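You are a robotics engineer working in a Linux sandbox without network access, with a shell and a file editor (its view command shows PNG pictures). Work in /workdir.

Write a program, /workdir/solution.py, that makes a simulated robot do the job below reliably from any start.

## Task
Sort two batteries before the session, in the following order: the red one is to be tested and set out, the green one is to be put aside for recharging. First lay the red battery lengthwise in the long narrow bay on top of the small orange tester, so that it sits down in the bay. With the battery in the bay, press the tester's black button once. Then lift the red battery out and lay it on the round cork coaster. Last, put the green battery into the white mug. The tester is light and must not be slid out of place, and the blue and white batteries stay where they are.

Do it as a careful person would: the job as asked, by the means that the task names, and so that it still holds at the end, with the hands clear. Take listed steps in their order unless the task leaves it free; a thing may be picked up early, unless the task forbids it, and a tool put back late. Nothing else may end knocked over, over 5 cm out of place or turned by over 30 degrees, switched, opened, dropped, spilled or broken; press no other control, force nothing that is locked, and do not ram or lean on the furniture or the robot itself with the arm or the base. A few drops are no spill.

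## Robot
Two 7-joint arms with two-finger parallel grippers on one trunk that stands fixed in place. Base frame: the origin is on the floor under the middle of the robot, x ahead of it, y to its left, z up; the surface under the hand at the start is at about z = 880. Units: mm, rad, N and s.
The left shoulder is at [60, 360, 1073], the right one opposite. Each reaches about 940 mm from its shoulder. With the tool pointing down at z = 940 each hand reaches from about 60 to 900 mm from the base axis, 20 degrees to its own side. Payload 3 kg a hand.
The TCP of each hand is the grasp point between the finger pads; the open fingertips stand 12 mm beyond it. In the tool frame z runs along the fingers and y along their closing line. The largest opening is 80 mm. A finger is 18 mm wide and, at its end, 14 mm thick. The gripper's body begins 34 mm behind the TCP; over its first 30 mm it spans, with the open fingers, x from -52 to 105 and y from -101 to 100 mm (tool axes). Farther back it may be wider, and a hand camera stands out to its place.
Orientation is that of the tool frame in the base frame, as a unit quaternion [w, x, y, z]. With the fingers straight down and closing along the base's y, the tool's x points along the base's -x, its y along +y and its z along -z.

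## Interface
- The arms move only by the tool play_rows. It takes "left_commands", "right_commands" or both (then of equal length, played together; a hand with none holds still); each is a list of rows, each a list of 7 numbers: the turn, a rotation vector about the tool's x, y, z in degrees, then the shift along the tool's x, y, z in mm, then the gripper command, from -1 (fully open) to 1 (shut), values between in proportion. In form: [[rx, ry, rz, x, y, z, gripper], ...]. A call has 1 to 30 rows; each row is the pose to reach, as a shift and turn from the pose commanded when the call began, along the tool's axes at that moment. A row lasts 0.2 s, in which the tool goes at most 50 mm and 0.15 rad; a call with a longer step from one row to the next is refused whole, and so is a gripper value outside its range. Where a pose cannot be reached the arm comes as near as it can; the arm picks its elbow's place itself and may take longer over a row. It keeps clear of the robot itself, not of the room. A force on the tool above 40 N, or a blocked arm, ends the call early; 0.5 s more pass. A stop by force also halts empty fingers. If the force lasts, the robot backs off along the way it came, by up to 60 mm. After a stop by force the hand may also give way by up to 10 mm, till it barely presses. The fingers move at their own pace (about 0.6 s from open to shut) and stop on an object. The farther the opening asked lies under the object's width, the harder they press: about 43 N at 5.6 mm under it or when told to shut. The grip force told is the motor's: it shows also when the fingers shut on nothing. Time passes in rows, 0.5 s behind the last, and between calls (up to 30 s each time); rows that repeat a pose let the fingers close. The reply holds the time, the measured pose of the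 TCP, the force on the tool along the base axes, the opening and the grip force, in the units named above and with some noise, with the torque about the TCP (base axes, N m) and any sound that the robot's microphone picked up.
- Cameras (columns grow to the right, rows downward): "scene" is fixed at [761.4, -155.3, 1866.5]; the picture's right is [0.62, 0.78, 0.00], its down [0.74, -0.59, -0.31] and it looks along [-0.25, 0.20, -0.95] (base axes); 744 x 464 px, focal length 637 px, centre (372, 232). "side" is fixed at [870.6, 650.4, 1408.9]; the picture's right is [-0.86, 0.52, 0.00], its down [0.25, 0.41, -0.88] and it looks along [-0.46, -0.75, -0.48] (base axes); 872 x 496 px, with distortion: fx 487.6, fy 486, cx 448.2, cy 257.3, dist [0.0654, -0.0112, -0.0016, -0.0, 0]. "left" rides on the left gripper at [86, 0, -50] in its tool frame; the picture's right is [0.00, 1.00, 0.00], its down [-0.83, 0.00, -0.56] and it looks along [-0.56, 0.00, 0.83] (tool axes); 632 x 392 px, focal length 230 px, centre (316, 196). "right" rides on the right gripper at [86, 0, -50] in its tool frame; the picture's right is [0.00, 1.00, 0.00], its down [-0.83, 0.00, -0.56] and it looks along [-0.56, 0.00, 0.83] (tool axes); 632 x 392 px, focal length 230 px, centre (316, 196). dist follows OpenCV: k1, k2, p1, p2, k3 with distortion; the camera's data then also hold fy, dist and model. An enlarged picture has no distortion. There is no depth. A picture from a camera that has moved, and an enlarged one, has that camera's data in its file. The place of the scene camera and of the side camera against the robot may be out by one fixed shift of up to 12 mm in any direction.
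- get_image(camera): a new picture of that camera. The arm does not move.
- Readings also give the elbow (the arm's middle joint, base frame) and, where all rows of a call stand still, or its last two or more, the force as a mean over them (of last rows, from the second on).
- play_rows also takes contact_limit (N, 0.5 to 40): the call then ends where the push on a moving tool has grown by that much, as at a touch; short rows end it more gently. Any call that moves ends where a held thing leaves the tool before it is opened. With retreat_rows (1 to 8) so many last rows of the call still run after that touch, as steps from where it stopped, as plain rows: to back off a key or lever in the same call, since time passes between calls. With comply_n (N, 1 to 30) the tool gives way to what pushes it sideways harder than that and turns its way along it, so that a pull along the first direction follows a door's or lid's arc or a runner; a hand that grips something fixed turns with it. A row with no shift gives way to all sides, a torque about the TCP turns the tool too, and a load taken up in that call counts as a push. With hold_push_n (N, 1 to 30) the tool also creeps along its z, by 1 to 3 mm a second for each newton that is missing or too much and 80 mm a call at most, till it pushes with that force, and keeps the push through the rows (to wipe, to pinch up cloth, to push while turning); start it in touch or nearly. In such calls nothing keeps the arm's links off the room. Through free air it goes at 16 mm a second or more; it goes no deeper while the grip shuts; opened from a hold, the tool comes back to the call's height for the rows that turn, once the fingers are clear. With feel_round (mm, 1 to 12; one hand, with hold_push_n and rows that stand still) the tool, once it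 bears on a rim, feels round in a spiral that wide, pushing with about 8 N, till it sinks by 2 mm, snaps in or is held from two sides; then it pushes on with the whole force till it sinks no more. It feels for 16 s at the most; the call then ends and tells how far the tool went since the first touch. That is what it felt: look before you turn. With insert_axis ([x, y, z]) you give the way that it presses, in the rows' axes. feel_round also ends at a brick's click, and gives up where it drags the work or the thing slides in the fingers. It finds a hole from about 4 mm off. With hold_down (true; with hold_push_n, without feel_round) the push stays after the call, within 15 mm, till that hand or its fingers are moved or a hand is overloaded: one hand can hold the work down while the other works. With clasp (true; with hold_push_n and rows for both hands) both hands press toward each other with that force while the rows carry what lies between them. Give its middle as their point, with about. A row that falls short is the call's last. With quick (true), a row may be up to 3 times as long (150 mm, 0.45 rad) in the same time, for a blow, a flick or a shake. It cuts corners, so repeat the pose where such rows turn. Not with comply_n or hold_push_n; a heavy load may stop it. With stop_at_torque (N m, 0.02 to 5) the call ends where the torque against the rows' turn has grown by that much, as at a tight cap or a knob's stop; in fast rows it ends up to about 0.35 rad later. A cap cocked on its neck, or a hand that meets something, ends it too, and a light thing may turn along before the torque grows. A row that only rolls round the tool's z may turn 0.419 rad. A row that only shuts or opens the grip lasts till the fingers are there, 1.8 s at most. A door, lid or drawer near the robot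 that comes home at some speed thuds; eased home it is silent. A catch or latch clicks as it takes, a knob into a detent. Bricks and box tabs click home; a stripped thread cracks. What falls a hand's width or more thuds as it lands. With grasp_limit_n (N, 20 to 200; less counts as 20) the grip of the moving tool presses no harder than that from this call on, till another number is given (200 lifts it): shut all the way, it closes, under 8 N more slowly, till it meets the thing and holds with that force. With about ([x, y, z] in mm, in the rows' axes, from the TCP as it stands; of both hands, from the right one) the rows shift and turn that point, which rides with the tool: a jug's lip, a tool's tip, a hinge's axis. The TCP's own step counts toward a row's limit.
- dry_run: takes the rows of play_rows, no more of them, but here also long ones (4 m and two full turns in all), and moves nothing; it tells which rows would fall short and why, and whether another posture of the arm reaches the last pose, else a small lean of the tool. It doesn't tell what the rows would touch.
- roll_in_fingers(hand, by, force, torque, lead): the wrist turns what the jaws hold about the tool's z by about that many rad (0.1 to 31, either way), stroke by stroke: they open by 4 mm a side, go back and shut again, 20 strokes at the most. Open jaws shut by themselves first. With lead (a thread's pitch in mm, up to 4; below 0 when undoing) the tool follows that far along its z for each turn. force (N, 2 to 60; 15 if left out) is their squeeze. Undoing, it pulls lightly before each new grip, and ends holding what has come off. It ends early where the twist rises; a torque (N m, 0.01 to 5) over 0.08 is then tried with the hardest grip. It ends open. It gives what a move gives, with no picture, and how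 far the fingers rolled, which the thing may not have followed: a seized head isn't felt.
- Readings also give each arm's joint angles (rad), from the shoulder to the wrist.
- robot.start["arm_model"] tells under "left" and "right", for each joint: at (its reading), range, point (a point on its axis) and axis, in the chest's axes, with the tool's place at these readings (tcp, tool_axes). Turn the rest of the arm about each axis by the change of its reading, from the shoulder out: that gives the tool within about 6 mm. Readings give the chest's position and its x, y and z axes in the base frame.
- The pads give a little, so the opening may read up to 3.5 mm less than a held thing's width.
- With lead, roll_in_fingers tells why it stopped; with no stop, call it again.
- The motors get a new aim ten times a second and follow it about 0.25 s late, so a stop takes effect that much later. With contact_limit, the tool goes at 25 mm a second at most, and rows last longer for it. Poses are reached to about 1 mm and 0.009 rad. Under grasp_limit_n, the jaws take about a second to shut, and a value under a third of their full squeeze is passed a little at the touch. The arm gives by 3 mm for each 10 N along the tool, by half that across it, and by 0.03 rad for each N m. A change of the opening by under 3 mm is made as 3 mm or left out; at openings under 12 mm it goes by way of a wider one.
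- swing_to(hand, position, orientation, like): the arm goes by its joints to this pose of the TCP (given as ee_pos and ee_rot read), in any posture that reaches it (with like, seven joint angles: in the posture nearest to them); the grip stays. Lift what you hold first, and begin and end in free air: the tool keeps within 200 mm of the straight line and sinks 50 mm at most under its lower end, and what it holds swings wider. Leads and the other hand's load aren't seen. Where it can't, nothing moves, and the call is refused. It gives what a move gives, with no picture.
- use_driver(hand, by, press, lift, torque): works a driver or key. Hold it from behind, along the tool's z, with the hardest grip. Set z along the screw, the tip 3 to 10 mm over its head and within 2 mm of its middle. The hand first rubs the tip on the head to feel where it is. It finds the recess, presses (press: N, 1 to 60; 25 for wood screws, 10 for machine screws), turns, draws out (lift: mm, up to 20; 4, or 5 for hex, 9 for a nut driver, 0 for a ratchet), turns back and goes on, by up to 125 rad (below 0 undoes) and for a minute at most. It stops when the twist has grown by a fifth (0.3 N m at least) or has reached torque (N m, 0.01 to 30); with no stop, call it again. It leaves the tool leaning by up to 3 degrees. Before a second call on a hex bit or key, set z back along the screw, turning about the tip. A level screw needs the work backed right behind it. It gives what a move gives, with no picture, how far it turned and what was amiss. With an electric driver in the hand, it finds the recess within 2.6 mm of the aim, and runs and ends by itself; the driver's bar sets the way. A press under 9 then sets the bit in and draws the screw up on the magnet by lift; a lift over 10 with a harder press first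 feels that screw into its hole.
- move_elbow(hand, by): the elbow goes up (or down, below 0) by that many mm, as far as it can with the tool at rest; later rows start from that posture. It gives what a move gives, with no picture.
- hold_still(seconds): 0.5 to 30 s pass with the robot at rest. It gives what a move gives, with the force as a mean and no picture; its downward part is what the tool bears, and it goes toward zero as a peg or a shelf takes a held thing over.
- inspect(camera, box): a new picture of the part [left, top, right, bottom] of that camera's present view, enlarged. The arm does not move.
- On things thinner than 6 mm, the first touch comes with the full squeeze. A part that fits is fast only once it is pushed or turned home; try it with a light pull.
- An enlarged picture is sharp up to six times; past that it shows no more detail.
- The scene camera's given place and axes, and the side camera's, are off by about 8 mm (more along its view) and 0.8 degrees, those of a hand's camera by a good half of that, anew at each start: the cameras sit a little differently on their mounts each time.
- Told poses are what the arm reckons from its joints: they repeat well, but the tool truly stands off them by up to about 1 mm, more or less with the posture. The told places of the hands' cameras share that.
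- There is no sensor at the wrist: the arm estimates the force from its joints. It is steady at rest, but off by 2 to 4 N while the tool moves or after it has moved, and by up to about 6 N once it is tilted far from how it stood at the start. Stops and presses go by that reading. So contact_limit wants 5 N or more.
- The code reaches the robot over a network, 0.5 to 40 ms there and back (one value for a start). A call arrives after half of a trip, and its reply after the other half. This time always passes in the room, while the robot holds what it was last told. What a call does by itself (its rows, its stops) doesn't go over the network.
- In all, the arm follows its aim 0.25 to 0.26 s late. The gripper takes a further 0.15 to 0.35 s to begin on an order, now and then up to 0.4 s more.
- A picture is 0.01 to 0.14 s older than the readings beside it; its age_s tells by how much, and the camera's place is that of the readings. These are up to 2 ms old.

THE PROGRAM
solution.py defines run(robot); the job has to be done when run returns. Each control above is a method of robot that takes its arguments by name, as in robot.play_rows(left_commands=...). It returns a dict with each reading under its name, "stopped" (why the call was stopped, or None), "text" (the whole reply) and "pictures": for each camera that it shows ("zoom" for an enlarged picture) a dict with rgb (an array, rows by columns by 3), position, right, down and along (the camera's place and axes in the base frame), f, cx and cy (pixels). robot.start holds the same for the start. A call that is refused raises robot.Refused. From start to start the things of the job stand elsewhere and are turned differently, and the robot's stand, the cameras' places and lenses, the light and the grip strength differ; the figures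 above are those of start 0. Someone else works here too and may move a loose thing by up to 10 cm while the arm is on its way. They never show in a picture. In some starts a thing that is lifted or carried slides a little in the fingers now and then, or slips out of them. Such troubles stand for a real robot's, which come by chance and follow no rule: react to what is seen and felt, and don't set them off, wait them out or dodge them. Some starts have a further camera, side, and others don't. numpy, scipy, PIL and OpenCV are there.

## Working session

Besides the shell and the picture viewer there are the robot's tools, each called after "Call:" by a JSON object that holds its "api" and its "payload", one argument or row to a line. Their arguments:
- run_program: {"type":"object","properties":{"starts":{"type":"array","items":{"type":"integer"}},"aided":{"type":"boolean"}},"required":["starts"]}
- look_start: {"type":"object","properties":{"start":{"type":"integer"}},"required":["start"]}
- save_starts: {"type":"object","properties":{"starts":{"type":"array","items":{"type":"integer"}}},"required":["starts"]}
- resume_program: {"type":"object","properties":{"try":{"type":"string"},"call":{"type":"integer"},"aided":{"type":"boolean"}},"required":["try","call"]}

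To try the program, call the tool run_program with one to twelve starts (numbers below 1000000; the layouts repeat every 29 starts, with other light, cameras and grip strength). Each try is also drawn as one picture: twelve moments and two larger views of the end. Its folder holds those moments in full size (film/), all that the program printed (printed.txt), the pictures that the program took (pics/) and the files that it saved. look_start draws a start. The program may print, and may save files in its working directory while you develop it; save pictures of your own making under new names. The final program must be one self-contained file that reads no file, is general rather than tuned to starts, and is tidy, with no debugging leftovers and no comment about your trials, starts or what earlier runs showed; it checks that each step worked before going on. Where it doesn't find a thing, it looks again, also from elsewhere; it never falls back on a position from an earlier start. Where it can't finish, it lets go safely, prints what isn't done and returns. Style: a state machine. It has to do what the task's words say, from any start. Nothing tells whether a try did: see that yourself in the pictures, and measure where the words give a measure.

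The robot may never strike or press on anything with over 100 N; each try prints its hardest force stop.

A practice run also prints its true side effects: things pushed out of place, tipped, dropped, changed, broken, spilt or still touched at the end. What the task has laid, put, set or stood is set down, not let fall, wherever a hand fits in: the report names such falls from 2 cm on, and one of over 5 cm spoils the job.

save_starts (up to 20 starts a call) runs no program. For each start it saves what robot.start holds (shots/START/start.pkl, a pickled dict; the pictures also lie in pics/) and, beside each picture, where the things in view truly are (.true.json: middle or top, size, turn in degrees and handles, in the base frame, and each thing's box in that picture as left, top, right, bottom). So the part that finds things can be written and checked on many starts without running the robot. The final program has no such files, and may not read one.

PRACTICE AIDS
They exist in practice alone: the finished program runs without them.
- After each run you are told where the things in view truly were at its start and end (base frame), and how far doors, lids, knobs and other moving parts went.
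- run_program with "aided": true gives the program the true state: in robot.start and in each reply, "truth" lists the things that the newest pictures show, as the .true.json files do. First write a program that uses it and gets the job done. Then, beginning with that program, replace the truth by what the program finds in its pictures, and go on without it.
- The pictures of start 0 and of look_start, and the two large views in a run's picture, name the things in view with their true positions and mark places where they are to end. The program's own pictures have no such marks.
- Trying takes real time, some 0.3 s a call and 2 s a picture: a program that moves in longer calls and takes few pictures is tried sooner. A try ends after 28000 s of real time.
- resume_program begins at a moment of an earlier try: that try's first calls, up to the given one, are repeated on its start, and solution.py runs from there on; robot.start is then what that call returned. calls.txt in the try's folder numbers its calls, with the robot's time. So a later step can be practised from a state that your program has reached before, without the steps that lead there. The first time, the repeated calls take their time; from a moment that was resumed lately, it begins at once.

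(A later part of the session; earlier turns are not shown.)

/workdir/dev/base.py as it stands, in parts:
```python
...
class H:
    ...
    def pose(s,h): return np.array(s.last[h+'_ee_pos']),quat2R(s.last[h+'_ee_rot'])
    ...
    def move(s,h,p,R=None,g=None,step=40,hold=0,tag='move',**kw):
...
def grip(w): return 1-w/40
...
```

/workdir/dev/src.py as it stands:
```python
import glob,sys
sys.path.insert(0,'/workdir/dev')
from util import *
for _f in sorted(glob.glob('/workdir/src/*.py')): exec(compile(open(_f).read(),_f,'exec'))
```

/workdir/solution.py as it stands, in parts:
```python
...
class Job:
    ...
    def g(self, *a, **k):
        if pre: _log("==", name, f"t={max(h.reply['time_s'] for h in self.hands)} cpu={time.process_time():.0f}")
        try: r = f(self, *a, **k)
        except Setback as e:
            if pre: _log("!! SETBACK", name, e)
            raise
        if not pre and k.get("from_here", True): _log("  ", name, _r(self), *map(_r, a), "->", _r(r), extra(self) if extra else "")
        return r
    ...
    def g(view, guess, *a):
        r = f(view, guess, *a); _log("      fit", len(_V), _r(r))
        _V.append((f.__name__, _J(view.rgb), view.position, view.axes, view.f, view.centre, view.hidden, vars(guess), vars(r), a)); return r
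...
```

Call:
{"api": "run_program", "payload": {
  "starts": [0,2,3,4,5,6]
}}

```text
start 0: the program ran to its end; ended at 250 s after 164 calls; force stops 0; side effects: none; picture: runs/009_start0/film.png
truly, at the start (base frame, mm): rechargeable battery middle [734.0, 198.0, 887.0], turned 93.0 degrees; battery tester's bay top [680.0, -43.0, 896.0], turned -90.0 degrees; battery test button middle [664.0, -89.0, 906.0], slid to -0.0 (shut 0.0, open 2.0); coaster middle [634.0, 214.0, 883.0], turned 177.0 degrees; rechargeable battery middle [571.0, -71.0, 887.0], turned 141.0 degrees; mug middle [578.0, -248.0, 927.0], turned 74.0 degrees; battery tester middle [680.0, -73.0, 892.0], turned -90.0 degrees
truly, at the end (base frame, mm): rechargeable battery middle [634.0, 215.0, 893.0], turned -91.0 degrees; battery tester's bay top [680.0, -43.0, 896.0], turned -91.0 degrees; battery test button middle [663.0, -89.0, 906.0], slid to -0.0 (shut 0.0, open 2.0); coaster middle [634.0, 214.0, 883.0], turned 177.0 degrees; rechargeable battery middle [573.0, -265.0, 894.0], turned 150.0 degrees; mug middle [578.0, -248.0, 927.0], turned 74.0 degrees
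truly, parts that move: battery test button slides from 0 (shut) to 2 (open) mm: -0 at the start, -0 to 2 on the way, -0 at the end; recorder's red button slides from 0 (shut) to 2 (open) mm: -0 at the start, -0 to -0 on the way, -0 at the end; metronome switch slides from 0 (shut) to 12 (open) mm: 0 at the start, 0 to 0 on the way, 0 at the end; recorder's grey button slides from 0 (shut) to 2 (open) mm: -0 at the start, -0 to -0 on the way, -0 at the end; recorder power switch slides from 0 (shut) to 12 (open) mm: 0 at the start, 0 to 0 on the way, 0 at the end; tempo knob turns from 0 (shut) to 270 (open) degrees: -0 at the start, -0 to -0 on the way, -0 at the end
check_grip: the green battery sits askew in the fingers
check_grip: the green battery sits askew in the fingers
put_into_mug: the mug's rim is not round the green battery
All done.

start 2: the program ran to its end; ended at 263 s after 172 calls; force stops 0; side effects: none; picture: runs/009_start2/film.png
truly, at the start (base frame, mm): rechargeable battery middle [625.0, 213.0, 887.0], turned -3.0 degrees; battery tester's bay top [581.0, 60.0, 896.0], turned -90.0 degrees; battery test button middle [565.0, 14.0, 906.0], slid to -0.0 (shut 0.0, open 2.0); coaster middle [625.0, 431.0, 883.0], turned 161.0 degrees; rechargeable battery middle [526.0, -205.0, 887.0], turned 159.0 degrees; mug middle [734.0, -235.0, 927.0], turned -125.0 degrees; battery tester middle [581.0, 30.0, 892.0], turned -90.0 degrees; crumpled lyric sheet middle [799.0, 320.0, 902.0], turned 0.0 degrees
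truly, at the end (base frame, mm): rechargeable battery middle [625.0, 433.0, 893.0], turned -90.0 degrees; battery tester's bay top [580.0, 61.0, 896.0], turned -90.0 degrees; battery test button middle [564.0, 15.0, 906.0], slid to -0.0 (shut 0.0, open 2.0); coaster middle [625.0, 431.0, 883.0], turned 161.0 degrees; rechargeable battery middle [743.0, -220.0, 894.0], turned 120.0 degrees; mug middle [734.0, -235.0, 927.0], turned -125.0 degrees
truly, parts that move: battery test button slides from 0 (shut) to 2 (open) mm: -0 at the start, -0 to 2 on the way, -0 at the end; recorder power switch slides from 0 (shut) to 12 (open) mm: 0 at the start, 0 to 0 on the way, 0 at the end; recorder's grey button slides from 0 (shut) to 2 (open) mm: -0 at the start, -0 to -0 on the way, -0 at the end; recorder's red button slides from 0 (shut) to 2 (open) mm: -0 at the start, -0 to -0 on the way, -0 at the end; tempo knob turns from 0 (shut) to 270 (open) degrees: -0 at the start, -0 to -0 on the way, -0 at the end; metronome switch slides from 0 (shut) to 12 (open) mm: 0 at the start, 0 to 0 on the way, 0 at the end; c eight piano key turns from 0 (shut) to 3 (open) degrees: -0 at the start, -0 to -0 on the way, -0 at the end; b seven piano key turns from 0 (shut) to 3 (open) degrees: -0 at the start, -0 to -0 on the way, -0 at the end
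put_into_mug: the mug's rim is not round the green battery
put_into_mug: the mug's rim is not round the green battery
put_into_mug: the mug's rim is not round the green battery
All done.

start 3: the program ran to its end; ended at 261 s after 169 calls; force stops 0; side effects: none; picture: runs/009_start3/film.png
truly, at the start (base frame, mm): rechargeable battery middle [661.0, 82.0, 887.0], turned 137.0 degrees; battery tester's bay top [630.0, 19.0, 896.0], turned -90.0 degrees; battery test button middle [614.0, -27.0, 906.0], slid to -0.0 (shut 0.0, open 2.0); coaster middle [658.0, 233.0, 883.0], turned -70.0 degrees; rechargeable battery middle [532.0, -258.0, 887.0], turned 175.0 degrees; mug middle [739.0, -274.0, 927.0], turned -10.0 degrees; recorder power switch middle [840.0, -306.0, 923.0], slid to 0.0 (shut 0.0, open 12.0); battery tester middle [630.0, -11.0, 892.0], turned -90.0 degrees; recorder's grey button middle [853.0, -237.0, 920.0], slid to -0.0 (shut 0.0, open 2.0)
truly, at the end (base frame, mm): rechargeable battery middle [659.0, 242.0, 893.0], turned -90.0 degrees; battery tester's bay top [631.0, 19.0, 896.0], turned -90.0 degrees; battery test button middle [615.0, -27.0, 906.0], slid to -0.0 (shut 0.0, open 2.0); coaster middle [658.0, 233.0, 883.0], turned -71.0 degrees; rechargeable battery middle [722.0, -270.0, 894.0], turned 150.0 degrees; mug middle [739.0, -274.0, 927.0], turned -10.0 degrees
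truly, parts that move: battery test button slides from 0 (shut) to 2 (open) mm: -0 at the start, -0 to 2 on the way, -0 at the end; recorder power switch slides from 0 (shut) to 12 (open) mm: 0 at the start, 0 to 0 on the way, 0 at the end; recorder's grey button slides from 0 (shut) to 2 (open) mm: -0 at the start, -0 to -0 on the way, -0 at the end; recorder's red button slides from 0 (shut) to 2 (open) mm: -0 at the start, -0 to -0 on the way, -0 at the end; metronome switch slides from 0 (shut) to 12 (open) mm: 0 at the start, 0 to 0 on the way, 0 at the end; tempo knob turns from 0 (shut) to 270 (open) degrees: -0 at the start, -0 to -0 on the way, -0 at the end
seat: the red battery does not go down into the bay
put_into_mug: the mug's rim is not round the green battery
put_into_mug: the mug's rim is not round the green battery
All done.

start 4: the program ran to its end; ended at 183 s after 136 calls; force stops 0; side effects: none; picture: runs/009_start4/film.png
truly, at the start (base frame, mm): rechargeable battery middle [552.0, 299.0, 887.0], turned -178.0 degrees; battery tester's bay top [577.0, 60.0, 896.0], turned -90.0 degrees; battery test button middle [561.0, 14.0, 906.0], slid to -0.0 (shut 0.0, open 2.0); coaster middle [762.0, 162.0, 883.0], turned -88.0 degrees; rechargeable battery middle [502.0, -327.0, 887.0], turned -141.0 degrees; mug middle [586.0, -494.0, 927.0], turned -88.0 degrees; battery tester middle [577.0, 30.0, 892.0], turned -90.0 degrees
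truly, at the end (base frame, mm): rechargeable battery middle [763.0, 161.0, 893.0], turned -90.0 degrees; battery tester's bay top [578.0, 60.0, 896.0], turned -90.0 degrees; battery test button middle [562.0, 14.0, 906.0], slid to -0.0 (shut 0.0, open 2.0); coaster middle [762.0, 162.0, 883.0], turned -88.0 degrees; rechargeable battery middle [587.0, -477.0, 894.0], turned -135.0 degrees; mug middle [586.0, -494.0, 927.0], turned -88.0 degrees
truly, parts that move: battery test button slides from 0 (shut) to 2 (open) mm: -0 at the start, -0 to 2 on the way, -0 at the end; recorder power switch slides from 0 (shut) to 12 (open) mm: 0 at the start, 0 to 0 on the way, 0 at the end; recorder's grey button slides from 0 (shut) to 2 (open) mm: -0 at the start, -0 to -0 on the way, -0 at the end; recorder's red button slides from 0 (shut) to 2 (open) mm: -0 at the start, -0 to -0 on the way, -0 at the end; tempo knob turns from 0 (shut) to 270 (open) degrees: -0 at the start, -0 to -0 on the way, -0 at the end; metronome switch slides from 0 (shut) to 12 (open) mm: 0 at the start, 0 to 0 on the way, 0 at the end; c eight piano key turns from 0 (shut) to 3 (open) degrees: -0 at the start, -0 to -0 on the way, -0 at the end; b seven piano key turns from 0 (shut) to 3 (open) degrees: -0 at the start, -0 to -0 on the way, -0 at the end
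All done.

start 5: the program ran to its end; ended at 237 s after 162 calls; force stops 0; side effects: none; picture: runs/009_start5/film.png
truly, at the start (base frame, mm): rechargeable battery middle [709.0, 79.0, 887.0], turned -29.0 degrees; battery tester's bay top [630.0, -6.0, 896.0], turned -90.0 degrees; battery test button middle [614.0, -52.0, 906.0], slid to -0.0 (shut 0.0, open 2.0); coaster middle [531.0, 182.0, 883.0], turned -73.0 degrees; rechargeable battery middle [585.0, -141.0, 887.0], turned 12.0 degrees; mug middle [657.0, -420.0, 927.0], turned -142.0 degrees; battery tester middle [630.0, -36.0, 892.0], turned -90.0 degrees; crumpled lyric sheet middle [799.0, 320.0, 902.0], turned 0.0 degrees; tempo knob middle [838.0, -7.0, 917.0], turned to -0.0 degrees (shut 0.0, open 270.0); recorder power switch middle [840.0, -306.0, 923.0], slid to 0.0 (shut 0.0, open 12.0); recorder's grey button middle [853.0, -237.0, 920.0], slid to -0.0 (shut 0.0, open 2.0); recorder's red button middle [858.0, -192.0, 920.0], slid to -0.0 (shut 0.0, open 2.0); metronome middle [850.0, -10.0, 895.0], turned -83.0 degrees; metronome switch middle [836.0, -58.0, 915.0], slid to 0.0 (shut 0.0, open 12.0); memory card middle [829.0, -406.0, 902.0], turned -76.0 degrees; desk recorder middle [904.0, -253.0, 899.0], turned -96.0 degrees
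truly, at the end (base frame, mm): rechargeable battery middle [531.0, 192.0, 893.0], turned -90.0 degrees; battery tester's bay top [630.0, -6.0, 896.0], turned -90.0 degrees; battery test button middle [614.0, -52.0, 906.0], slid to -0.0 (shut 0.0, open 2.0); coaster middle [531.0, 182.0, 883.0], turned -73.0 degrees; rechargeable battery middle [671.0, -409.0, 894.0], turned 45.0 degrees; mug middle [657.0, -420.0, 927.0], turned -141.0 degrees
truly, parts that move: battery test button slides from 0 (shut) to 2 (open) mm: -0 at the start, -0 to 2 on the way, -0 at the end; tempo knob turns from 0 (shut) to 270 (open) degrees: -0 at the start, -0 to -0 on the way, -0 at the end; recorder power switch slides from 0 (shut) to 12 (open) mm: 0 at the start, 0 to 0 on the way, 0 at the end; recorder's grey button slides from 0 (shut) to 2 (open) mm: -0 at the start, -0 to -0 on the way, -0 at the end; recorder's red button slides from 0 (shut) to 2 (open) mm: -0 at the start, -0 to -0 on the way, -0 at the end; metronome switch slides from 0 (shut) to 12 (open) mm: 0 at the start, 0 to 0 on the way, 0 at the end; lead test button slides from 0 (shut) to 2 (open) mm: -0 at the start, -0 to -0 on the way, -0 at the end
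put_into_mug: the mug's rim is not round the green battery
check_grip: the green battery sits askew in the fingers
put_into_mug: the mug's rim is not round the green battery
All done.

start 6: the program ran to its end; ended at 202 s after 127 calls; force stops 0; side effects: none; picture: runs/009_start6/film.png
truly, at the start (base frame, mm): rechargeable battery middle [711.0, 72.0, 887.0], turned -85.0 degrees; battery tester's bay top [630.0, -104.0, 896.0], turned -90.0 degrees; battery test button middle [614.0, -150.0, 906.0], slid to -0.0 (shut 0.0, open 2.0); coaster middle [662.0, 242.0, 883.0], turned -5.0 degrees; rechargeable battery middle [520.0, -509.0, 887.0], turned -65.0 degrees; mug middle [722.0, -269.0, 927.0], turned -84.0 degrees; battery tester middle [630.0, -134.0, 892.0], turned -90.0 degrees; recorder power switch middle [840.0, -356.0, 923.0], slid to 0.0 (shut 0.0, open 12.0); recorder's grey button middle [853.0, -287.0, 920.0], slid to -0.0 (shut 0.0, open 2.0); recorder's red button middle [858.0, -242.0, 920.0], slid to -0.0 (shut 0.0, open 2.0)
truly, at the end (base frame, mm): rechargeable battery middle [663.0, 248.0, 893.0], turned -90.0 degrees; battery tester's bay top [630.0, -104.0, 896.0], turned -90.0 degrees; battery test button middle [614.0, -150.0, 906.0], slid to -0.0 (shut 0.0, open 2.0); coaster middle [662.0, 242.0, 883.0], turned -5.0 degrees; rechargeable battery middle [720.0, -250.0, 894.0], turned -60.0 degrees; mug middle [722.0, -269.0, 927.0], turned -83.0 degrees; elbow mat middle [538.0, 658.0, 883.0], turned 0.0 degrees
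truly, parts that move: battery test button slides from 0 (shut) to 2 (open) mm: -0 at the start, -0 to 2 on the way, -0 at the end; recorder power switch slides from 0 (shut) to 12 (open) mm: 0 at the start, 0 to 0 on the way, 0 at the end; recorder's grey button slides from 0 (shut) to 2 (open) mm: -0 at the start, -0 to -0 on the way, -0 at the end; recorder's red button slides from 0 (shut) to 2 (open) mm: -0 at the start, -0 to -0 on the way, -0 at the end; metronome switch slides from 0 (shut) to 12 (open) mm: 0 at the start, 0 to 0 on the way, 0 at the end; tempo knob turns from 0 (shut) to 270 (open) degrees: -0 at the start, -0 to -0 on the way, -0 at the end; lead test button slides from 0 (shut) to 2 (open) mm: -0 at the start, -0 to -0 on the way, -0 at the end
All done.
```

```bash
cd /workdir && for s in 0 2 5; do echo "#### $s"; sed -n '/== check_coaster/,$p' runs/009_start$s/trace.txt | grep -E "==|!!|fit " | cut -c1-100 | awk '/== check_grip/{f=1} f' | head -32; done
```

```text
#### 0
== check_grip t=178.2 cpu=8
      fit 46 green[-2.1, -0.0, 9.3] yaw-0.2 p0.8 q0.34
!! SETBACK check_grip the green battery sits askew in the fingers
== check_grip t=180.4 cpu=8
      fit 47 green[1.2, -0.1, 7.2] yaw0.2 p-0.6 q0.38
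!! SETBACK check_grip the green battery sits askew in the fingers
== lay_aside t=182.6 cpu=8
== take t=197.9 cpu=9
      fit 48 green[606.0, 68.0, 888.2] yaw-134.9 p0.6 q0.94
      fit 49 green[605.9, 67.9, 888.3] yaw-134.8 p0.6 q1.00
      fit 50 green[606.0, 68.1, 888.5] yaw-134.7 p0.6 q0.97
      fit 51 green[605.9, 68.1, 888.6] yaw-134.8 p0.5 q1.00
== check_grip t=208.8 cpu=9
      fit 52 green[1.8, 0.0, 7.5] yaw0.0 p-1.2 q0.62
== put_into_mug t=208.8 cpu=9
      fit 53 mug[572.4, -264.8, 975.0] yaw0.0 p0.0 q0.81 h[142, 158, 165, 180, 195, 210, 218, 225]
      fit 54 mug[572.3, -264.8, 975.0] yaw0.0 p0.0 q0.83 h[142, 158, 165, 180, 195, 210, 218, 225]
      fit 55 green[1.0, -0.2, 8.1] yaw0.7 p-1.0 q0.66
      fit 56 mug[572.6, -264.6, 975.4] yaw0.0 p0.0 q0.51 h[135, 142, 150, 158, 165, 172, 180, 188, 1
      fit 57 mug[572.6, -264.6, 975.5] yaw0.0 p0.0 q0.49 h[135, 142, 150, 158, 165, 172, 180, 188, 1
!! SETBACK put_into_mug the mug's rim is not round the green battery
== check_grip t=224.3 cpu=9
      fit 58 green[0.4, -0.1, 8.5] yaw0.6 p-0.7 q0.66
== put_into_mug t=224.3 cpu=10
      fit 59 mug[572.4, -265.0, 975.3] yaw0.0 p0.0 q0.81 h[15, 30, 38, 45, 53, 60, 68, 75, 82, 120, 
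      fit 60 mug[572.4, -265.0, 975.2] yaw0.0 p0.0 q0.85 h[15, 30, 38, 45, 53, 60, 68, 75, 82, 120, 
      fit 61 green[1.0, -0.1, 8.1] yaw0.6 p-0.9 q0.72
      fit 62 mug[570.5, -265.7, 977.2] yaw0.0 p0.0 q0.61 h[128, 135, 142, 150, 158, 165, 172, 180, 1
      fit 63 mug[570.6, -265.6, 977.2] yaw0.0 p0.0 q0.66 h[128, 135, 142, 150, 158, 165, 172, 180, 1
== check_mug t=235.1 cpu=10
      fit 64 mug[572.0, -265.3, 975.9] yaw0.0 p0.0 q0.86 h[75, 195, 202]
      fit 65 mug[572.0, -265.3, 975.9] yaw0.0 p0.0 q0.87 h[75, 195, 202]
#### 2
== check_grip t=151.2 cpu=7
      fit 44 green[0.9, -0.2, 8.4] yaw0.8 p-1.3 q0.59
== put_into_mug t=151.2 cpu=7
      fit 45 mug[743.6, -220.1, 974.8] yaw0.0 p0.0 q0.83 h[0, 240, 315, 322, 330, 338, 345, 352]
      fit 46 mug[743.7, -220.1, 974.8] yaw0.0 p0.0 q0.88 h[0, 240, 315, 322, 330, 338, 345, 352]
      fit 47 green[0.4, -0.4, 8.9] yaw1.9 p-0.0 q0.75
      fit 48 mug[743.6, -220.0, 975.4] yaw0.0 p0.0 q0.60 h[232, 300, 308, 315, 322, 330, 338, 345, 3
      fit 49 mug[741.8, -221.9, 976.7] yaw0.0 p0.0 q0.51 h[285, 300, 308, 315, 322, 330, 338, 345, 3
!! SETBACK put_into_mug the mug's rim is not round the green battery
== check_grip t=167.8 cpu=8
      fit 50 green[-1.3, -0.5, 9.6] yaw2.3 p1.3 q0.78
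== put_into_mug t=167.8 cpu=8
      fit 51 mug[743.4, -220.0, 974.9] yaw0.0 p0.0 q0.87 h[232, 248, 308, 315, 322, 330, 338, 345, 3
      fit 52 mug[743.4, -220.0, 974.9] yaw0.0 p0.0 q0.87 h[232, 248, 308, 315, 322, 330, 338, 345, 3
      fit 53 green[-1.3, -0.5, 10.0] yaw2.4 p0.1 q0.78
      fit 54 mug[743.2, -219.9, 975.4] yaw0.0 p0.0 q0.55 h[285, 292, 300, 308, 315, 322, 330, 338]
      fit 55 mug[743.3, -219.9, 975.4] yaw0.0 p0.0 q0.58 h[285, 292, 300, 308, 315, 322, 330, 338]
!! SETBACK put_into_mug the mug's rim is not round the green battery
== lay_aside t=177.5 cpu=8
== take t=196.6 cpu=8
      fit 56 green[523.4, -205.8, 887.6] yaw-120.2 p0.7 q1.00
      fit 57 green[523.4, -205.8, 887.6] yaw-120.2 p0.6 q1.00
      fit 58 mug[744.3, -220.0, 975.7] yaw0.0 p0.0 q0.86 h[232]
      fit 59 mug[744.3, -220.0, 975.7] yaw0.0 p0.0 q0.86 h[232]
      fit 60 green[523.2, -205.4, 887.4] yaw-120.1 p0.5 q0.97
      fit 61 green[523.3, -205.3, 887.3] yaw-120.1 p0.5 q0.94
== check_grip t=222.6 cpu=9
      fit 62 green[0.5, -0.1, 9.1] yaw0.4 p-0.7 q0.62
== put_into_mug t=222.6 cpu=9
      fit 63 mug[743.3, -220.2, 974.6] yaw0.0 p0.0 q0.84 h[232, 285, 292, 300, 308, 315, 322, 330, 3
      fit 64 mug[743.3, -220.1, 974.6] yaw0.0 p0.0 q0.81 h[232, 285, 292, 300, 308, 315, 322, 330, 3
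      fit 65 green[1.6, -0.0, 8.4] yaw0.2 p-0.9 q0.66
#### 5
== check_grip t=143.4 cpu=7
      fit 42 green[1.2, 0.0, 8.2] yaw179.7 p0.8 q0.69
== put_into_mug t=143.4 cpu=7
      fit 43 mug[670.8, -408.8, 975.3] yaw0.0 p0.0 q0.76 h[210, 218]
      fit 44 mug[670.8, -408.9, 975.3] yaw0.0 p0.0 q0.80 h[210, 218]
      fit 45 green[0.3, 0.0, 8.8] yaw179.9 p0.4 q0.62
      fit 46 mug[670.8, -409.3, 976.9] yaw0.0 p0.0 q0.45 h[210, 218, 225, 232]
      fit 47 mug[670.6, -411.0, 977.6] yaw0.0 p0.0 q0.45 h[210, 218, 225]
!! SETBACK put_into_mug the mug's rim is not round the green battery
== check_grip t=158.3 cpu=8
      fit 48 green[-0.4, 0.1, 9.3] yaw180.1 p0.1 q0.38
!! SETBACK check_grip the green battery sits askew in the fingers
== lay_aside t=158.3 cpu=8
== take t=178.3 cpu=8
      fit 49 green[609.7, -197.7, 888.8] yaw105.0 p-0.6 q0.97
      fit 50 green[609.6, -197.5, 888.4] yaw105.0 p-0.7 q0.94
      fit 51 mug[671.6, -409.3, 975.9] yaw0.0 p0.0 q0.78 h[218]
      fit 52 mug[671.6, -409.3, 975.9] yaw0.0 p0.0 q0.78 h[218]
      fit 53 green[609.8, -197.2, 888.3] yaw105.1 p-0.7 q1.00
      fit 54 green[609.8, -197.2, 888.3] yaw105.1 p-0.7 q0.97
== check_grip t=199.9 cpu=9
      fit 55 green[1.5, -0.1, 9.1] yaw-180.1 p0.5 q0.59
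== put_into_mug t=199.9 cpu=9
      fit 56 mug[670.8, -408.4, 975.0] yaw0.0 p0.0 q0.77 h[218]
      fit 57 mug[670.8, -408.4, 975.0] yaw0.0 p0.0 q0.77 h[218]
      fit 58 green[0.7, -0.0, 9.6] yaw-180.0 p0.2 q0.59
      fit 59 mug[670.9, -408.4, 976.0] yaw0.0 p0.0 q0.60 h[202, 218, 232]
      fit 60 mug[673.2, -409.5, 977.3] yaw0.0 p0.0 q0.55 h[202, 218]
!! SETBACK put_into_mug the mug's rim is not round the green battery
== check_grip t=213.9 cpu=9
      fit 61 green[0.1, 0.0, 10.0] yaw-179.9 p-0.1 q0.62
== put_into_mug t=213.9 cpu=9
```

```bash
cd /workdir && sed -n '/== seat/,/== check_seat/p' runs/009_start3/trace.txt | cut -c1-200
```

```text
== seat t=37.4 cpu=4
   placing  right red[0.8, 0.3, 7.9] yaw-89.7 p0.1 q0.97 end tester[630.5, -10.8, 904.4] yaw-0.1 p0.0 q1.00 -> plan(right [630.8, 20.0, 916.8] yaw90 t0.00 end o59.0 touch=False c0.8) 
   go right [662.4, 82.5, 960.4] yaw-43 t-0.00 -> None @[662.4, 82.0, 960.3] yaw-43 t-0.00 F[0.0, -0.3, -1.3] w49.2  
   go right [630.8, 20.0, 960.4] yaw90 t0.00 -> None @[630.3, 19.6, 960.7] yaw90 t0.00 F[0.1, -0.3, -0.3] w49.2  
   shift right [-0.0, -0.0, -5.89] 4.0 -> False @[630.2, 19.3, 953.8] yaw90 t0.00 F[-0.8, -1.3, 2.2] w49.2  
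      fit 17 tester[631.5, -11.1, 904.3] yaw0.0 p0.0 q0.98
      fit 18 tester[631.5, -11.1, 904.4] yaw-0.0 p0.0 q0.98
   sight  right tester[630.5, -10.8, 904.4] yaw-0.1 p0.0 q1.00 -> tester[631.5, -11.1, 904.3] yaw0.0 p0.0 q0.98 
      fit 19 red[1.2, 0.3, 7.8] yaw-89.6 p0.2 q0.91
   check_load right -> None red[1.2, 0.3, 7.8] yaw-89.6 p0.2 q0.91
   placing  right red[1.2, 0.3, 7.8] yaw-89.6 p0.2 q0.91 end tester[631.5, -11.1, 904.3] yaw0.0 p0.0 q0.98 -> plan(right [631.8, 20.0, 916.7] yaw90 t0.00 end o59.0 touch=False c-2.0) 
   go right [631.8, 20.0, 953.8] yaw90 t0.00 -> None @[632.1, 20.0, 954.3] yaw90 t0.00 F[-0.6, 0.1, 0.2] w49.2  
   shift right [-0.0, -0.0, -29.56] 4.0 -> False @[631.9, 20.1, 925.1] yaw90 t0.00 F[-0.5, -0.7, 1.2] w49.2  
   shift right [-0.0, -0.0, -15.36] 1.2 -> True @[632.7, 20.6, 919.8] yaw90 t0.00 F[-0.5, -0.7, 2.1] w49.2 stopped in row 9 (right hand): the force on the tool changed by as much as was asked; the com
   touch_down right [631.8, 20.0, 916.7] yaw90 t0.00 -> 3.06 
!! SETBACK seat the red battery does not go down into the bay
   shift right [0.0, 0.0, 38.0] 6 -> False @[632.4, 20.0, 957.3] yaw90 t0.00 F[0.2, -0.9, -1.8] w49.2  
== check_grip t=56.4 cpu=4
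      fit 20 red[1.2, 0.3, 7.6] yaw-89.5 p0.1 q0.91
   check_load right -> None red[1.2, 0.3, 7.6] yaw-89.5 p0.1 q0.91
   placing  right red[1.2, 0.3, 7.6] yaw-89.5 p0.1 q0.91 end tester[631.5, -11.1, 904.3] yaw0.0 p0.0 q0.98 -> plan(right [631.8, 20.1, 916.7] yaw90 t0.00 end o59.0 touch=False c1.0) 
== seat t=56.4 cpu=4
   placing  right red[1.2, 0.3, 7.6] yaw-89.5 p0.1 q0.91 end tester[631.5, -11.1, 904.3] yaw0.0 p0.0 q0.98 -> plan(right [631.8, 20.1, 916.7] yaw90 t0.00 end o59.0 touch=False c1.0) 
   go right [631.8, 20.1, 957.3] yaw90 t0.00 -> None @[632.4, 20.1, 957.3] yaw90 t0.00 F[0.2, -0.9, -1.8] w49.2  
   shift right [-0.0, -0.0, -2.56] 4.0 -> False @[631.7, 19.6, 955.2] yaw90 t0.00 F[-0.5, -0.7, -0.8] w49.2  
      fit 21 tester[631.6, -11.3, 904.3] yaw-0.1 p0.0 q0.97
      fit 22 tester[631.6, -11.3, 904.3] yaw-0.1 p0.0 q0.97
   sight  right tester[631.5, -11.1, 904.3] yaw0.0 p0.0 q0.98 -> tester[631.6, -11.3, 904.3] yaw-0.1 p0.0 q0.97 
      fit 23 red[1.2, 0.3, 7.7] yaw-89.5 p-0.2 q0.97
   check_load right -> None red[1.2, 0.3, 7.7] yaw-89.5 p-0.2 q0.97
   placing  right red[1.2, 0.3, 7.7] yaw-89.5 p-0.2 q0.97 end tester[631.6, -11.3, 904.3] yaw-0.1 p0.0 q0.97 -> plan(right [632.0, 19.9, 916.7] yaw90 t0.00 end o59.0 touch=False c1.0) 
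   shift right [-0.0, -0.0, -30.46] 4.0 -> False @[632.1, 20.5, 924.3] yaw90 t0.00 F[-1.5, -1.1, 1.7] w49.2  
   go right [632.0, 19.9, 924.3] yaw90 t0.00 -> None @[631.0, 20.1, 924.2] yaw90 t0.00 F[0.5, -0.9, 0.7] w49.2  
   go right [632.0, 19.9, 924.2] yaw90 t0.00 -> None @[632.8, 19.3, 924.0] yaw90 t-0.01 F[-0.2, -0.3, 0.2] w49.2  
   go right [632.0, 19.9, 924.0] yaw90 t0.00 -> None @[632.1, 20.0, 923.7] yaw90 t0.00 F[-0.1, -0.5, -0.3] w49.2  
   shift right [-0.0, -0.0, -13.96] 1.2 -> True @[632.0, 19.7, 916.7] yaw90 t0.00 F[-0.4, -0.7, 2.4] w49.2 stopped in row 10 (right hand): the force on the tool changed by as much as was asked; the co
   touch_down right [632.0, 19.9, 916.7] yaw90 t0.00 -> -0.04 
   shift right [0.0, 0.0, 0.6] 1 -> False @[632.0, 19.7, 916.7] yaw90 t0.00 F[-0.5, -0.9, 2.3] w49.2  
   open_to right 58.2 -> None @[631.9, 19.9, 917.6] yaw90 t0.00 F[1.2, -0.9, 1.2] w58.1  
   shift right [0.0, 0.0, 35.0] 7.0 -> False @[631.7, 19.8, 952.4] yaw90 t0.00 F[-0.6, 0.3, -1.5] w58.1  
== check_seat t=71.3 cpu=5
```

```bash
cd /workdir && for s in 5 4; do sed -n '/== lay_on_coaster/,/== take/p' runs/009_start$s/trace.txt | grep -v "sight\|placing" | cut -c1-150 | tail -13; done; cd dev; python vw.py 009_start0:46,47,52,56,62 009_start2:48 009_start5:46,48,42
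```

```text
   go left [530.9, 183.7, 914.8] yaw270 t0.00 -> None @[531.5, 183.8, 914.5] yaw-90 t-0.00 F[-0.3, 1.3, -1.1] w49.2  
   shift left [-0.0, -0.0, -14.99] 1.2 -> True @[530.5, 183.4, 906.7] yaw-90 t-0.00 F[-0.9, 1.2, 1.0] w49.2 stopped in row 10 (left hand): the force o
   touch_down left [530.9, 183.7, 906.5] yaw270 t0.00 -> 0.19 
   open_to left 61.2 -> None @[530.5, 183.4, 906.7] yaw-90 t-0.00 F[-1.0, 1.0, 0.5] w61.2  
   shift left [0.0, 0.0, 35.0] 7.0 -> False @[530.4, 183.5, 941.5] yaw-90 t-0.00 F[0.0, 0.4, -1.6] w61.2  
== check_coaster t=117.2 cpu=6
   go left [530.4, 183.5, 960.4] yaw-90 t-0.00 -> None @[530.6, 183.3, 960.0] yaw-90 t-0.00 F[0.3, 1.0, -0.3] w61.2  
   go left [530.0, 126.9, 1003.2] yaw-90 t0.30 -> None @[530.3, 127.1, 1003.3] yaw-90 t0.30 F[-0.8, 1.2, -1.2] w61.2  
      fit 34 coaster[530.8, 183.1, 886.6] yaw0.0 p0.0 q0.97
      fit 35 coaster[530.8, 183.1, 886.5] yaw0.0 p0.0 q0.97
      fit 36 red[529.9, 184.2, 892.7] yaw-1.5 p-0.0 q0.41
      fit 37 red[530.0, 193.0, 893.4] yaw-0.1 p-0.0 q0.78
== take t=120.0 cpu=7
   go left [761.6, 160.4, 916.1] yaw270 t0.00 -> None @[762.3, 160.0, 916.0] yaw-90 t-0.00 F[0.7, 0.7, -1.7] w49.3  
   shift left [-0.0, -0.0, -14.94] 1.2 -> True @[762.6, 160.1, 908.3] yaw-90 t-0.00 F[0.3, 0.6, 0.8] w49.3 stopped in row 11 (left hand): the force on
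   touch_down left [761.6, 160.4, 908.1] yaw270 t0.00 -> 0.24 
   open_to left 61.3 -> None @[762.6, 160.1, 908.2] yaw-90 t-0.00 F[0.3, 0.6, 0.2] w61.2  
   shift left [0.0, 0.0, 35.0] 7.0 -> False @[761.9, 160.4, 943.4] yaw-90 t-0.00 F[1.0, 0.2, -0.5] w61.2  
== check_coaster t=127.7 cpu=8
   go left [761.9, 160.4, 959.8] yaw-90 t-0.00 -> None @[761.9, 160.5, 959.7] yaw-90 t-0.00 F[0.6, 1.0, 1.4] w61.2  
   go left [746.5, 107.3, 1002.4] yaw-105 t0.30 -> None @[747.0, 107.3, 1001.5] yaw-105 t0.30 F[-0.8, -0.8, 1.7] w61.2  
      fit 40 coaster[761.4, 161.8, 886.2] yaw0.0 p0.0 q0.98
      fit 41 coaster[761.4, 161.8, 886.2] yaw0.0 p0.0 q1.00
      fit 42 red[761.6, 161.1, 892.6] yaw-0.3 p-0.0 q0.91
      fit 43 red[761.6, 161.1, 892.5] yaw-0.2 p-0.0 q0.97
== take t=130.9 cpu=9
```

View /workdir/dev/m.png

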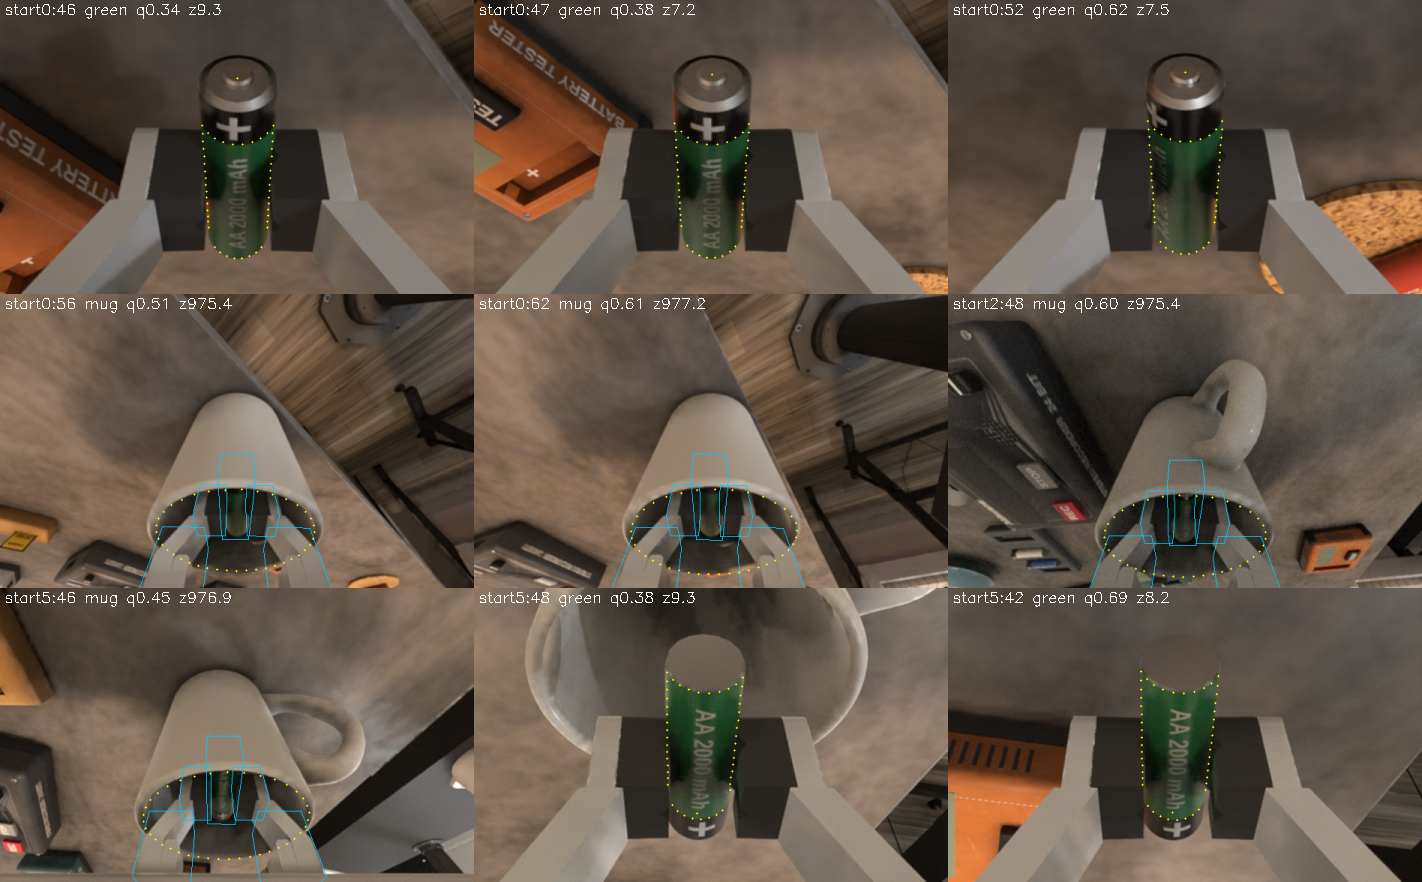

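```bash
cd /workdir && grep -n "" runs/009_start5/calls.txt | sed -n 72,92p | cut -c1-110; cp solution.py dev/sol_009.py; cat dev/base.py > solution.py; cat >> solution.py <<'EOF'

def run(robot):
    h=H(robot); h.g['left']=1
    def t(tag):
        r=robot.get_image(camera='left'); print(tag,r['time_s'],[(x['centre'],x.get('yaw')) for x in r['truth'] if x['name']=='rechargeable battery' and x['centre'][1]>100])
    t('held'); p,R=h.pose('left')
    h.move('left',p,g=grip(61),hold=3); t('open'); robot.hold_still(seconds=1); t('+1')
    h.move('left',p+[0,0,35],step=7,hold=1); t('up'); robot.hold_still(seconds=2); t('+2')
EOF
```

```text
72:72 92.2 s play_rows
73:73 93.9 s play_rows
74:74 96.2 s play_rows
75:75 96.2 s inspect
76:76 97.4 s play_rows
77:77 101.5 s play_rows
78:78 103.0 s play_rows
79:79 103.0 s inspect
80:80 103.1 s inspect
81:81 104.3 s play_rows
82:82 105.4 s play_rows
83:83 107.7 s play_rows
84:84 108.8 s play_rows
85:85 109.9 s play_rows
86:86 111.0 s play_rows
87:87 113.6 s play_rows
88:88 115.5 s play_rows
89:89 117.2 s play_rows
90:90 118.3 s play_rows
91:91 120.0 s play_rows
92:92 120.0 s inspect
```

Call:
{"api": "resume_program", "payload": {
  "try": "009_start5",
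  "call": 87,
  "aided": true
}}

```text
start 5: the program crashed; ended at 114 s after 1 calls; force stops 0; side effects: cell red is still touched; picture: runs/010_start5/film.png
truly, at the start (base frame, mm): rechargeable battery middle [709.0, 79.0, 887.0], turned -29.0 degrees; battery tester's bay top [630.0, -6.0, 896.0], turned -90.0 degrees; battery test button middle [614.0, -52.0, 906.0], slid to -0.0 (shut 0.0, open 2.0); coaster middle [531.0, 182.0, 883.0], turned -73.0 degrees; rechargeable battery middle [585.0, -141.0, 887.0], turned 12.0 degrees; mug middle [657.0, -420.0, 927.0], turned -142.0 degrees; battery tester middle [630.0, -36.0, 892.0], turned -90.0 degrees; crumpled lyric sheet middle [799.0, 320.0, 902.0], turned 0.0 degrees; tempo knob middle [838.0, -7.0, 917.0], turned to -0.0 degrees (shut 0.0, open 270.0); recorder power switch middle [840.0, -306.0, 923.0], slid to 0.0 (shut 0.0, open 12.0); recorder's grey button middle [853.0, -237.0, 920.0], slid to -0.0 (shut 0.0, open 2.0); recorder's red button middle [858.0, -192.0, 920.0], slid to -0.0 (shut 0.0, open 2.0); metronome middle [850.0, -10.0, 895.0], turned -83.0 degrees; metronome switch middle [836.0, -58.0, 915.0], slid to 0.0 (shut 0.0, open 12.0); memory card middle [829.0, -406.0, 902.0], turned -76.0 degrees; desk recorder middle [904.0, -253.0, 899.0], turned -96.0 degrees
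truly, at the end (base frame, mm): rechargeable battery middle [531.0, 183.0, 893.0], turned -90.0 degrees; battery tester's bay top [630.0, -6.0, 896.0], turned -90.0 degrees; battery test button middle [614.0, -52.0, 906.0], slid to -0.0 (shut 0.0, open 2.0); coaster middle [531.0, 182.0, 883.0], turned -73.0 degrees; rechargeable battery middle [585.0, -141.0, 887.0], turned 12.0 degrees; mug middle [657.0, -420.0, 927.0], turned -142.0 degrees; battery tester middle [630.0, -36.0, 892.0], turned -90.0 degrees; crumpled lyric sheet middle [799.0, 320.0, 902.0], turned 0.0 degrees; tempo knob middle [838.0, -7.0, 917.0], turned to -0.0 degrees (shut 0.0, open 270.0); metronome middle [850.0, -10.0, 895.0], turned -83.0 degrees; metronome switch middle [836.0, -58.0, 915.0], slid to 0.0 (shut 0.0, open 12.0)
truly, parts that move: battery test button slides from 0 (shut) to 2 (open) mm: -0 at the start, -0 to 2 on the way, -0 at the end; tempo knob turns from 0 (shut) to 270 (open) degrees: -0 at the start, -0 to -0 on the way, -0 at the end; recorder power switch slides from 0 (shut) to 12 (open) mm: 0 at the start, 0 to 0 on the way, 0 at the end; recorder's grey button slides from 0 (shut) to 2 (open) mm: -0 at the start, -0 to -0 on the way, -0 at the end; recorder's red button slides from 0 (shut) to 2 (open) mm: -0 at the start, -0 to -0 on the way, -0 at the end; metronome switch slides from 0 (shut) to 12 (open) mm: 0 at the start, 0 to 0 on the way, 0 at the end
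Traceback (most recent call last):
  File "solution.py", line 62, in run
    t('held'); p,R=h.pose('left')
    ~^^^^^^^^
  File "solution.py", line 61, in t
    r=robot.get_image(camera='left'); print(tag,r['time_s'],[(x['centre'],x.get('yaw')) for x in r['truth'] if x['name']=='rechargeable battery' and x['centre'][1]>100])
                                                ~^^^^^^^^^^
KeyError: 'time_s'
```

```bash
cd /workdir && sed -i "s/print(tag,r\['time_s'\],/print(tag,/" solution.py
```

```text
(no output)
```

Call:
{"api": "resume_program", "payload": {
  "try": "009_start5",
  "call": 87,
  "aided": true
}}

```text
start 5: the program ran to its end; ended at 121 s after 9 calls; force stops 0; side effects: none; picture: runs/011_start5/film.png
truly, at the start (base frame, mm): rechargeable battery middle [709.0, 79.0, 887.0], turned -29.0 degrees; battery tester's bay top [630.0, -6.0, 896.0], turned -90.0 degrees; battery test button middle [614.0, -52.0, 906.0], slid to -0.0 (shut 0.0, open 2.0); coaster middle [531.0, 182.0, 883.0], turned -73.0 degrees; rechargeable battery middle [585.0, -141.0, 887.0], turned 12.0 degrees; mug middle [657.0, -420.0, 927.0], turned -142.0 degrees; battery tester middle [630.0, -36.0, 892.0], turned -90.0 degrees; crumpled lyric sheet middle [799.0, 320.0, 902.0], turned 0.0 degrees; tempo knob middle [838.0, -7.0, 917.0], turned to -0.0 degrees (shut 0.0, open 270.0); recorder power switch middle [840.0, -306.0, 923.0], slid to 0.0 (shut 0.0, open 12.0); recorder's grey button middle [853.0, -237.0, 920.0], slid to -0.0 (shut 0.0, open 2.0); recorder's red button middle [858.0, -192.0, 920.0], slid to -0.0 (shut 0.0, open 2.0); metronome middle [850.0, -10.0, 895.0], turned -83.0 degrees; metronome switch middle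 [836.0, -58.0, 915.0], slid to 0.0 (shut 0.0, open 12.0); memory card middle [829.0, -406.0, 902.0], turned -76.0 degrees; desk recorder middle [904.0, -253.0, 899.0], turned -96.0 degrees
truly, at the end (base frame, mm): rechargeable battery middle [531.0, 192.0, 893.0], turned -90.0 degrees; battery tester's bay top [630.0, -6.0, 896.0], turned -90.0 degrees; battery test button middle [614.0, -52.0, 906.0], slid to -0.0 (shut 0.0, open 2.0); coaster middle [531.0, 182.0, 883.0], turned -73.0 degrees; rechargeable battery middle [585.0, -141.0, 887.0], turned 12.0 degrees; mug middle [657.0, -420.0, 927.0], turned -142.0 degrees; battery tester middle [630.0, -36.0, 892.0], turned -90.0 degrees; crumpled lyric sheet middle [799.0, 320.0, 902.0], turned 0.0 degrees; tempo knob middle [838.0, -7.0, 917.0], turned to -0.0 degrees (shut 0.0, open 270.0); metronome middle [850.0, -10.0, 895.0], turned -83.0 degrees; metronome switch middle [836.0, -58.0, 915.0], slid to 0.0 (shut 0.0, open 12.0)
truly, parts that move: battery test button slides from 0 (shut) to 2 (open) mm: -0 at the start, -0 to -0 on the way, -0 at the end; tempo knob turns from 0 (shut) to 270 (open) degrees: -0 at the start, -0 to -0 on the way, -0 at the end; recorder power switch slides from 0 (shut) to 12 (open) mm: 0 at the start, 0 to 0 on the way, 0 at the end; recorder's grey button slides from 0 (shut) to 2 (open) mm: -0 at the start, -0 to -0 on the way, -0 at the end; recorder's red button slides from 0 (shut) to 2 (open) mm: -0 at the start, -0 to -0 on the way, -0 at the end; metronome switch slides from 0 (shut) to 12 (open) mm: 0 at the start, 0 to 0 on the way, 0 at the end
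held [([531.0, 183.0, 893.0], -90.0)]
move left t 115.5 err [0. 0. 0.] [0. 0. 0.] F [-1.0, 1.0, 0.2] w 61.2 0.1 None []
open [([531.0, 192.0, 893.0], -90.0)]
+1 [([531.0, 192.0, 893.0], -90.0)]
move left t 118.7 err [ 0.1 -0.3  0.4] [0. 0. 0.] F [-0.1, 0.6, -0.9] w 61.2 0.0 None []
up [([531.0, 192.0, 893.0], -90.0)]
+2 [([531.0, 192.0, 893.0], -90.0)]
```

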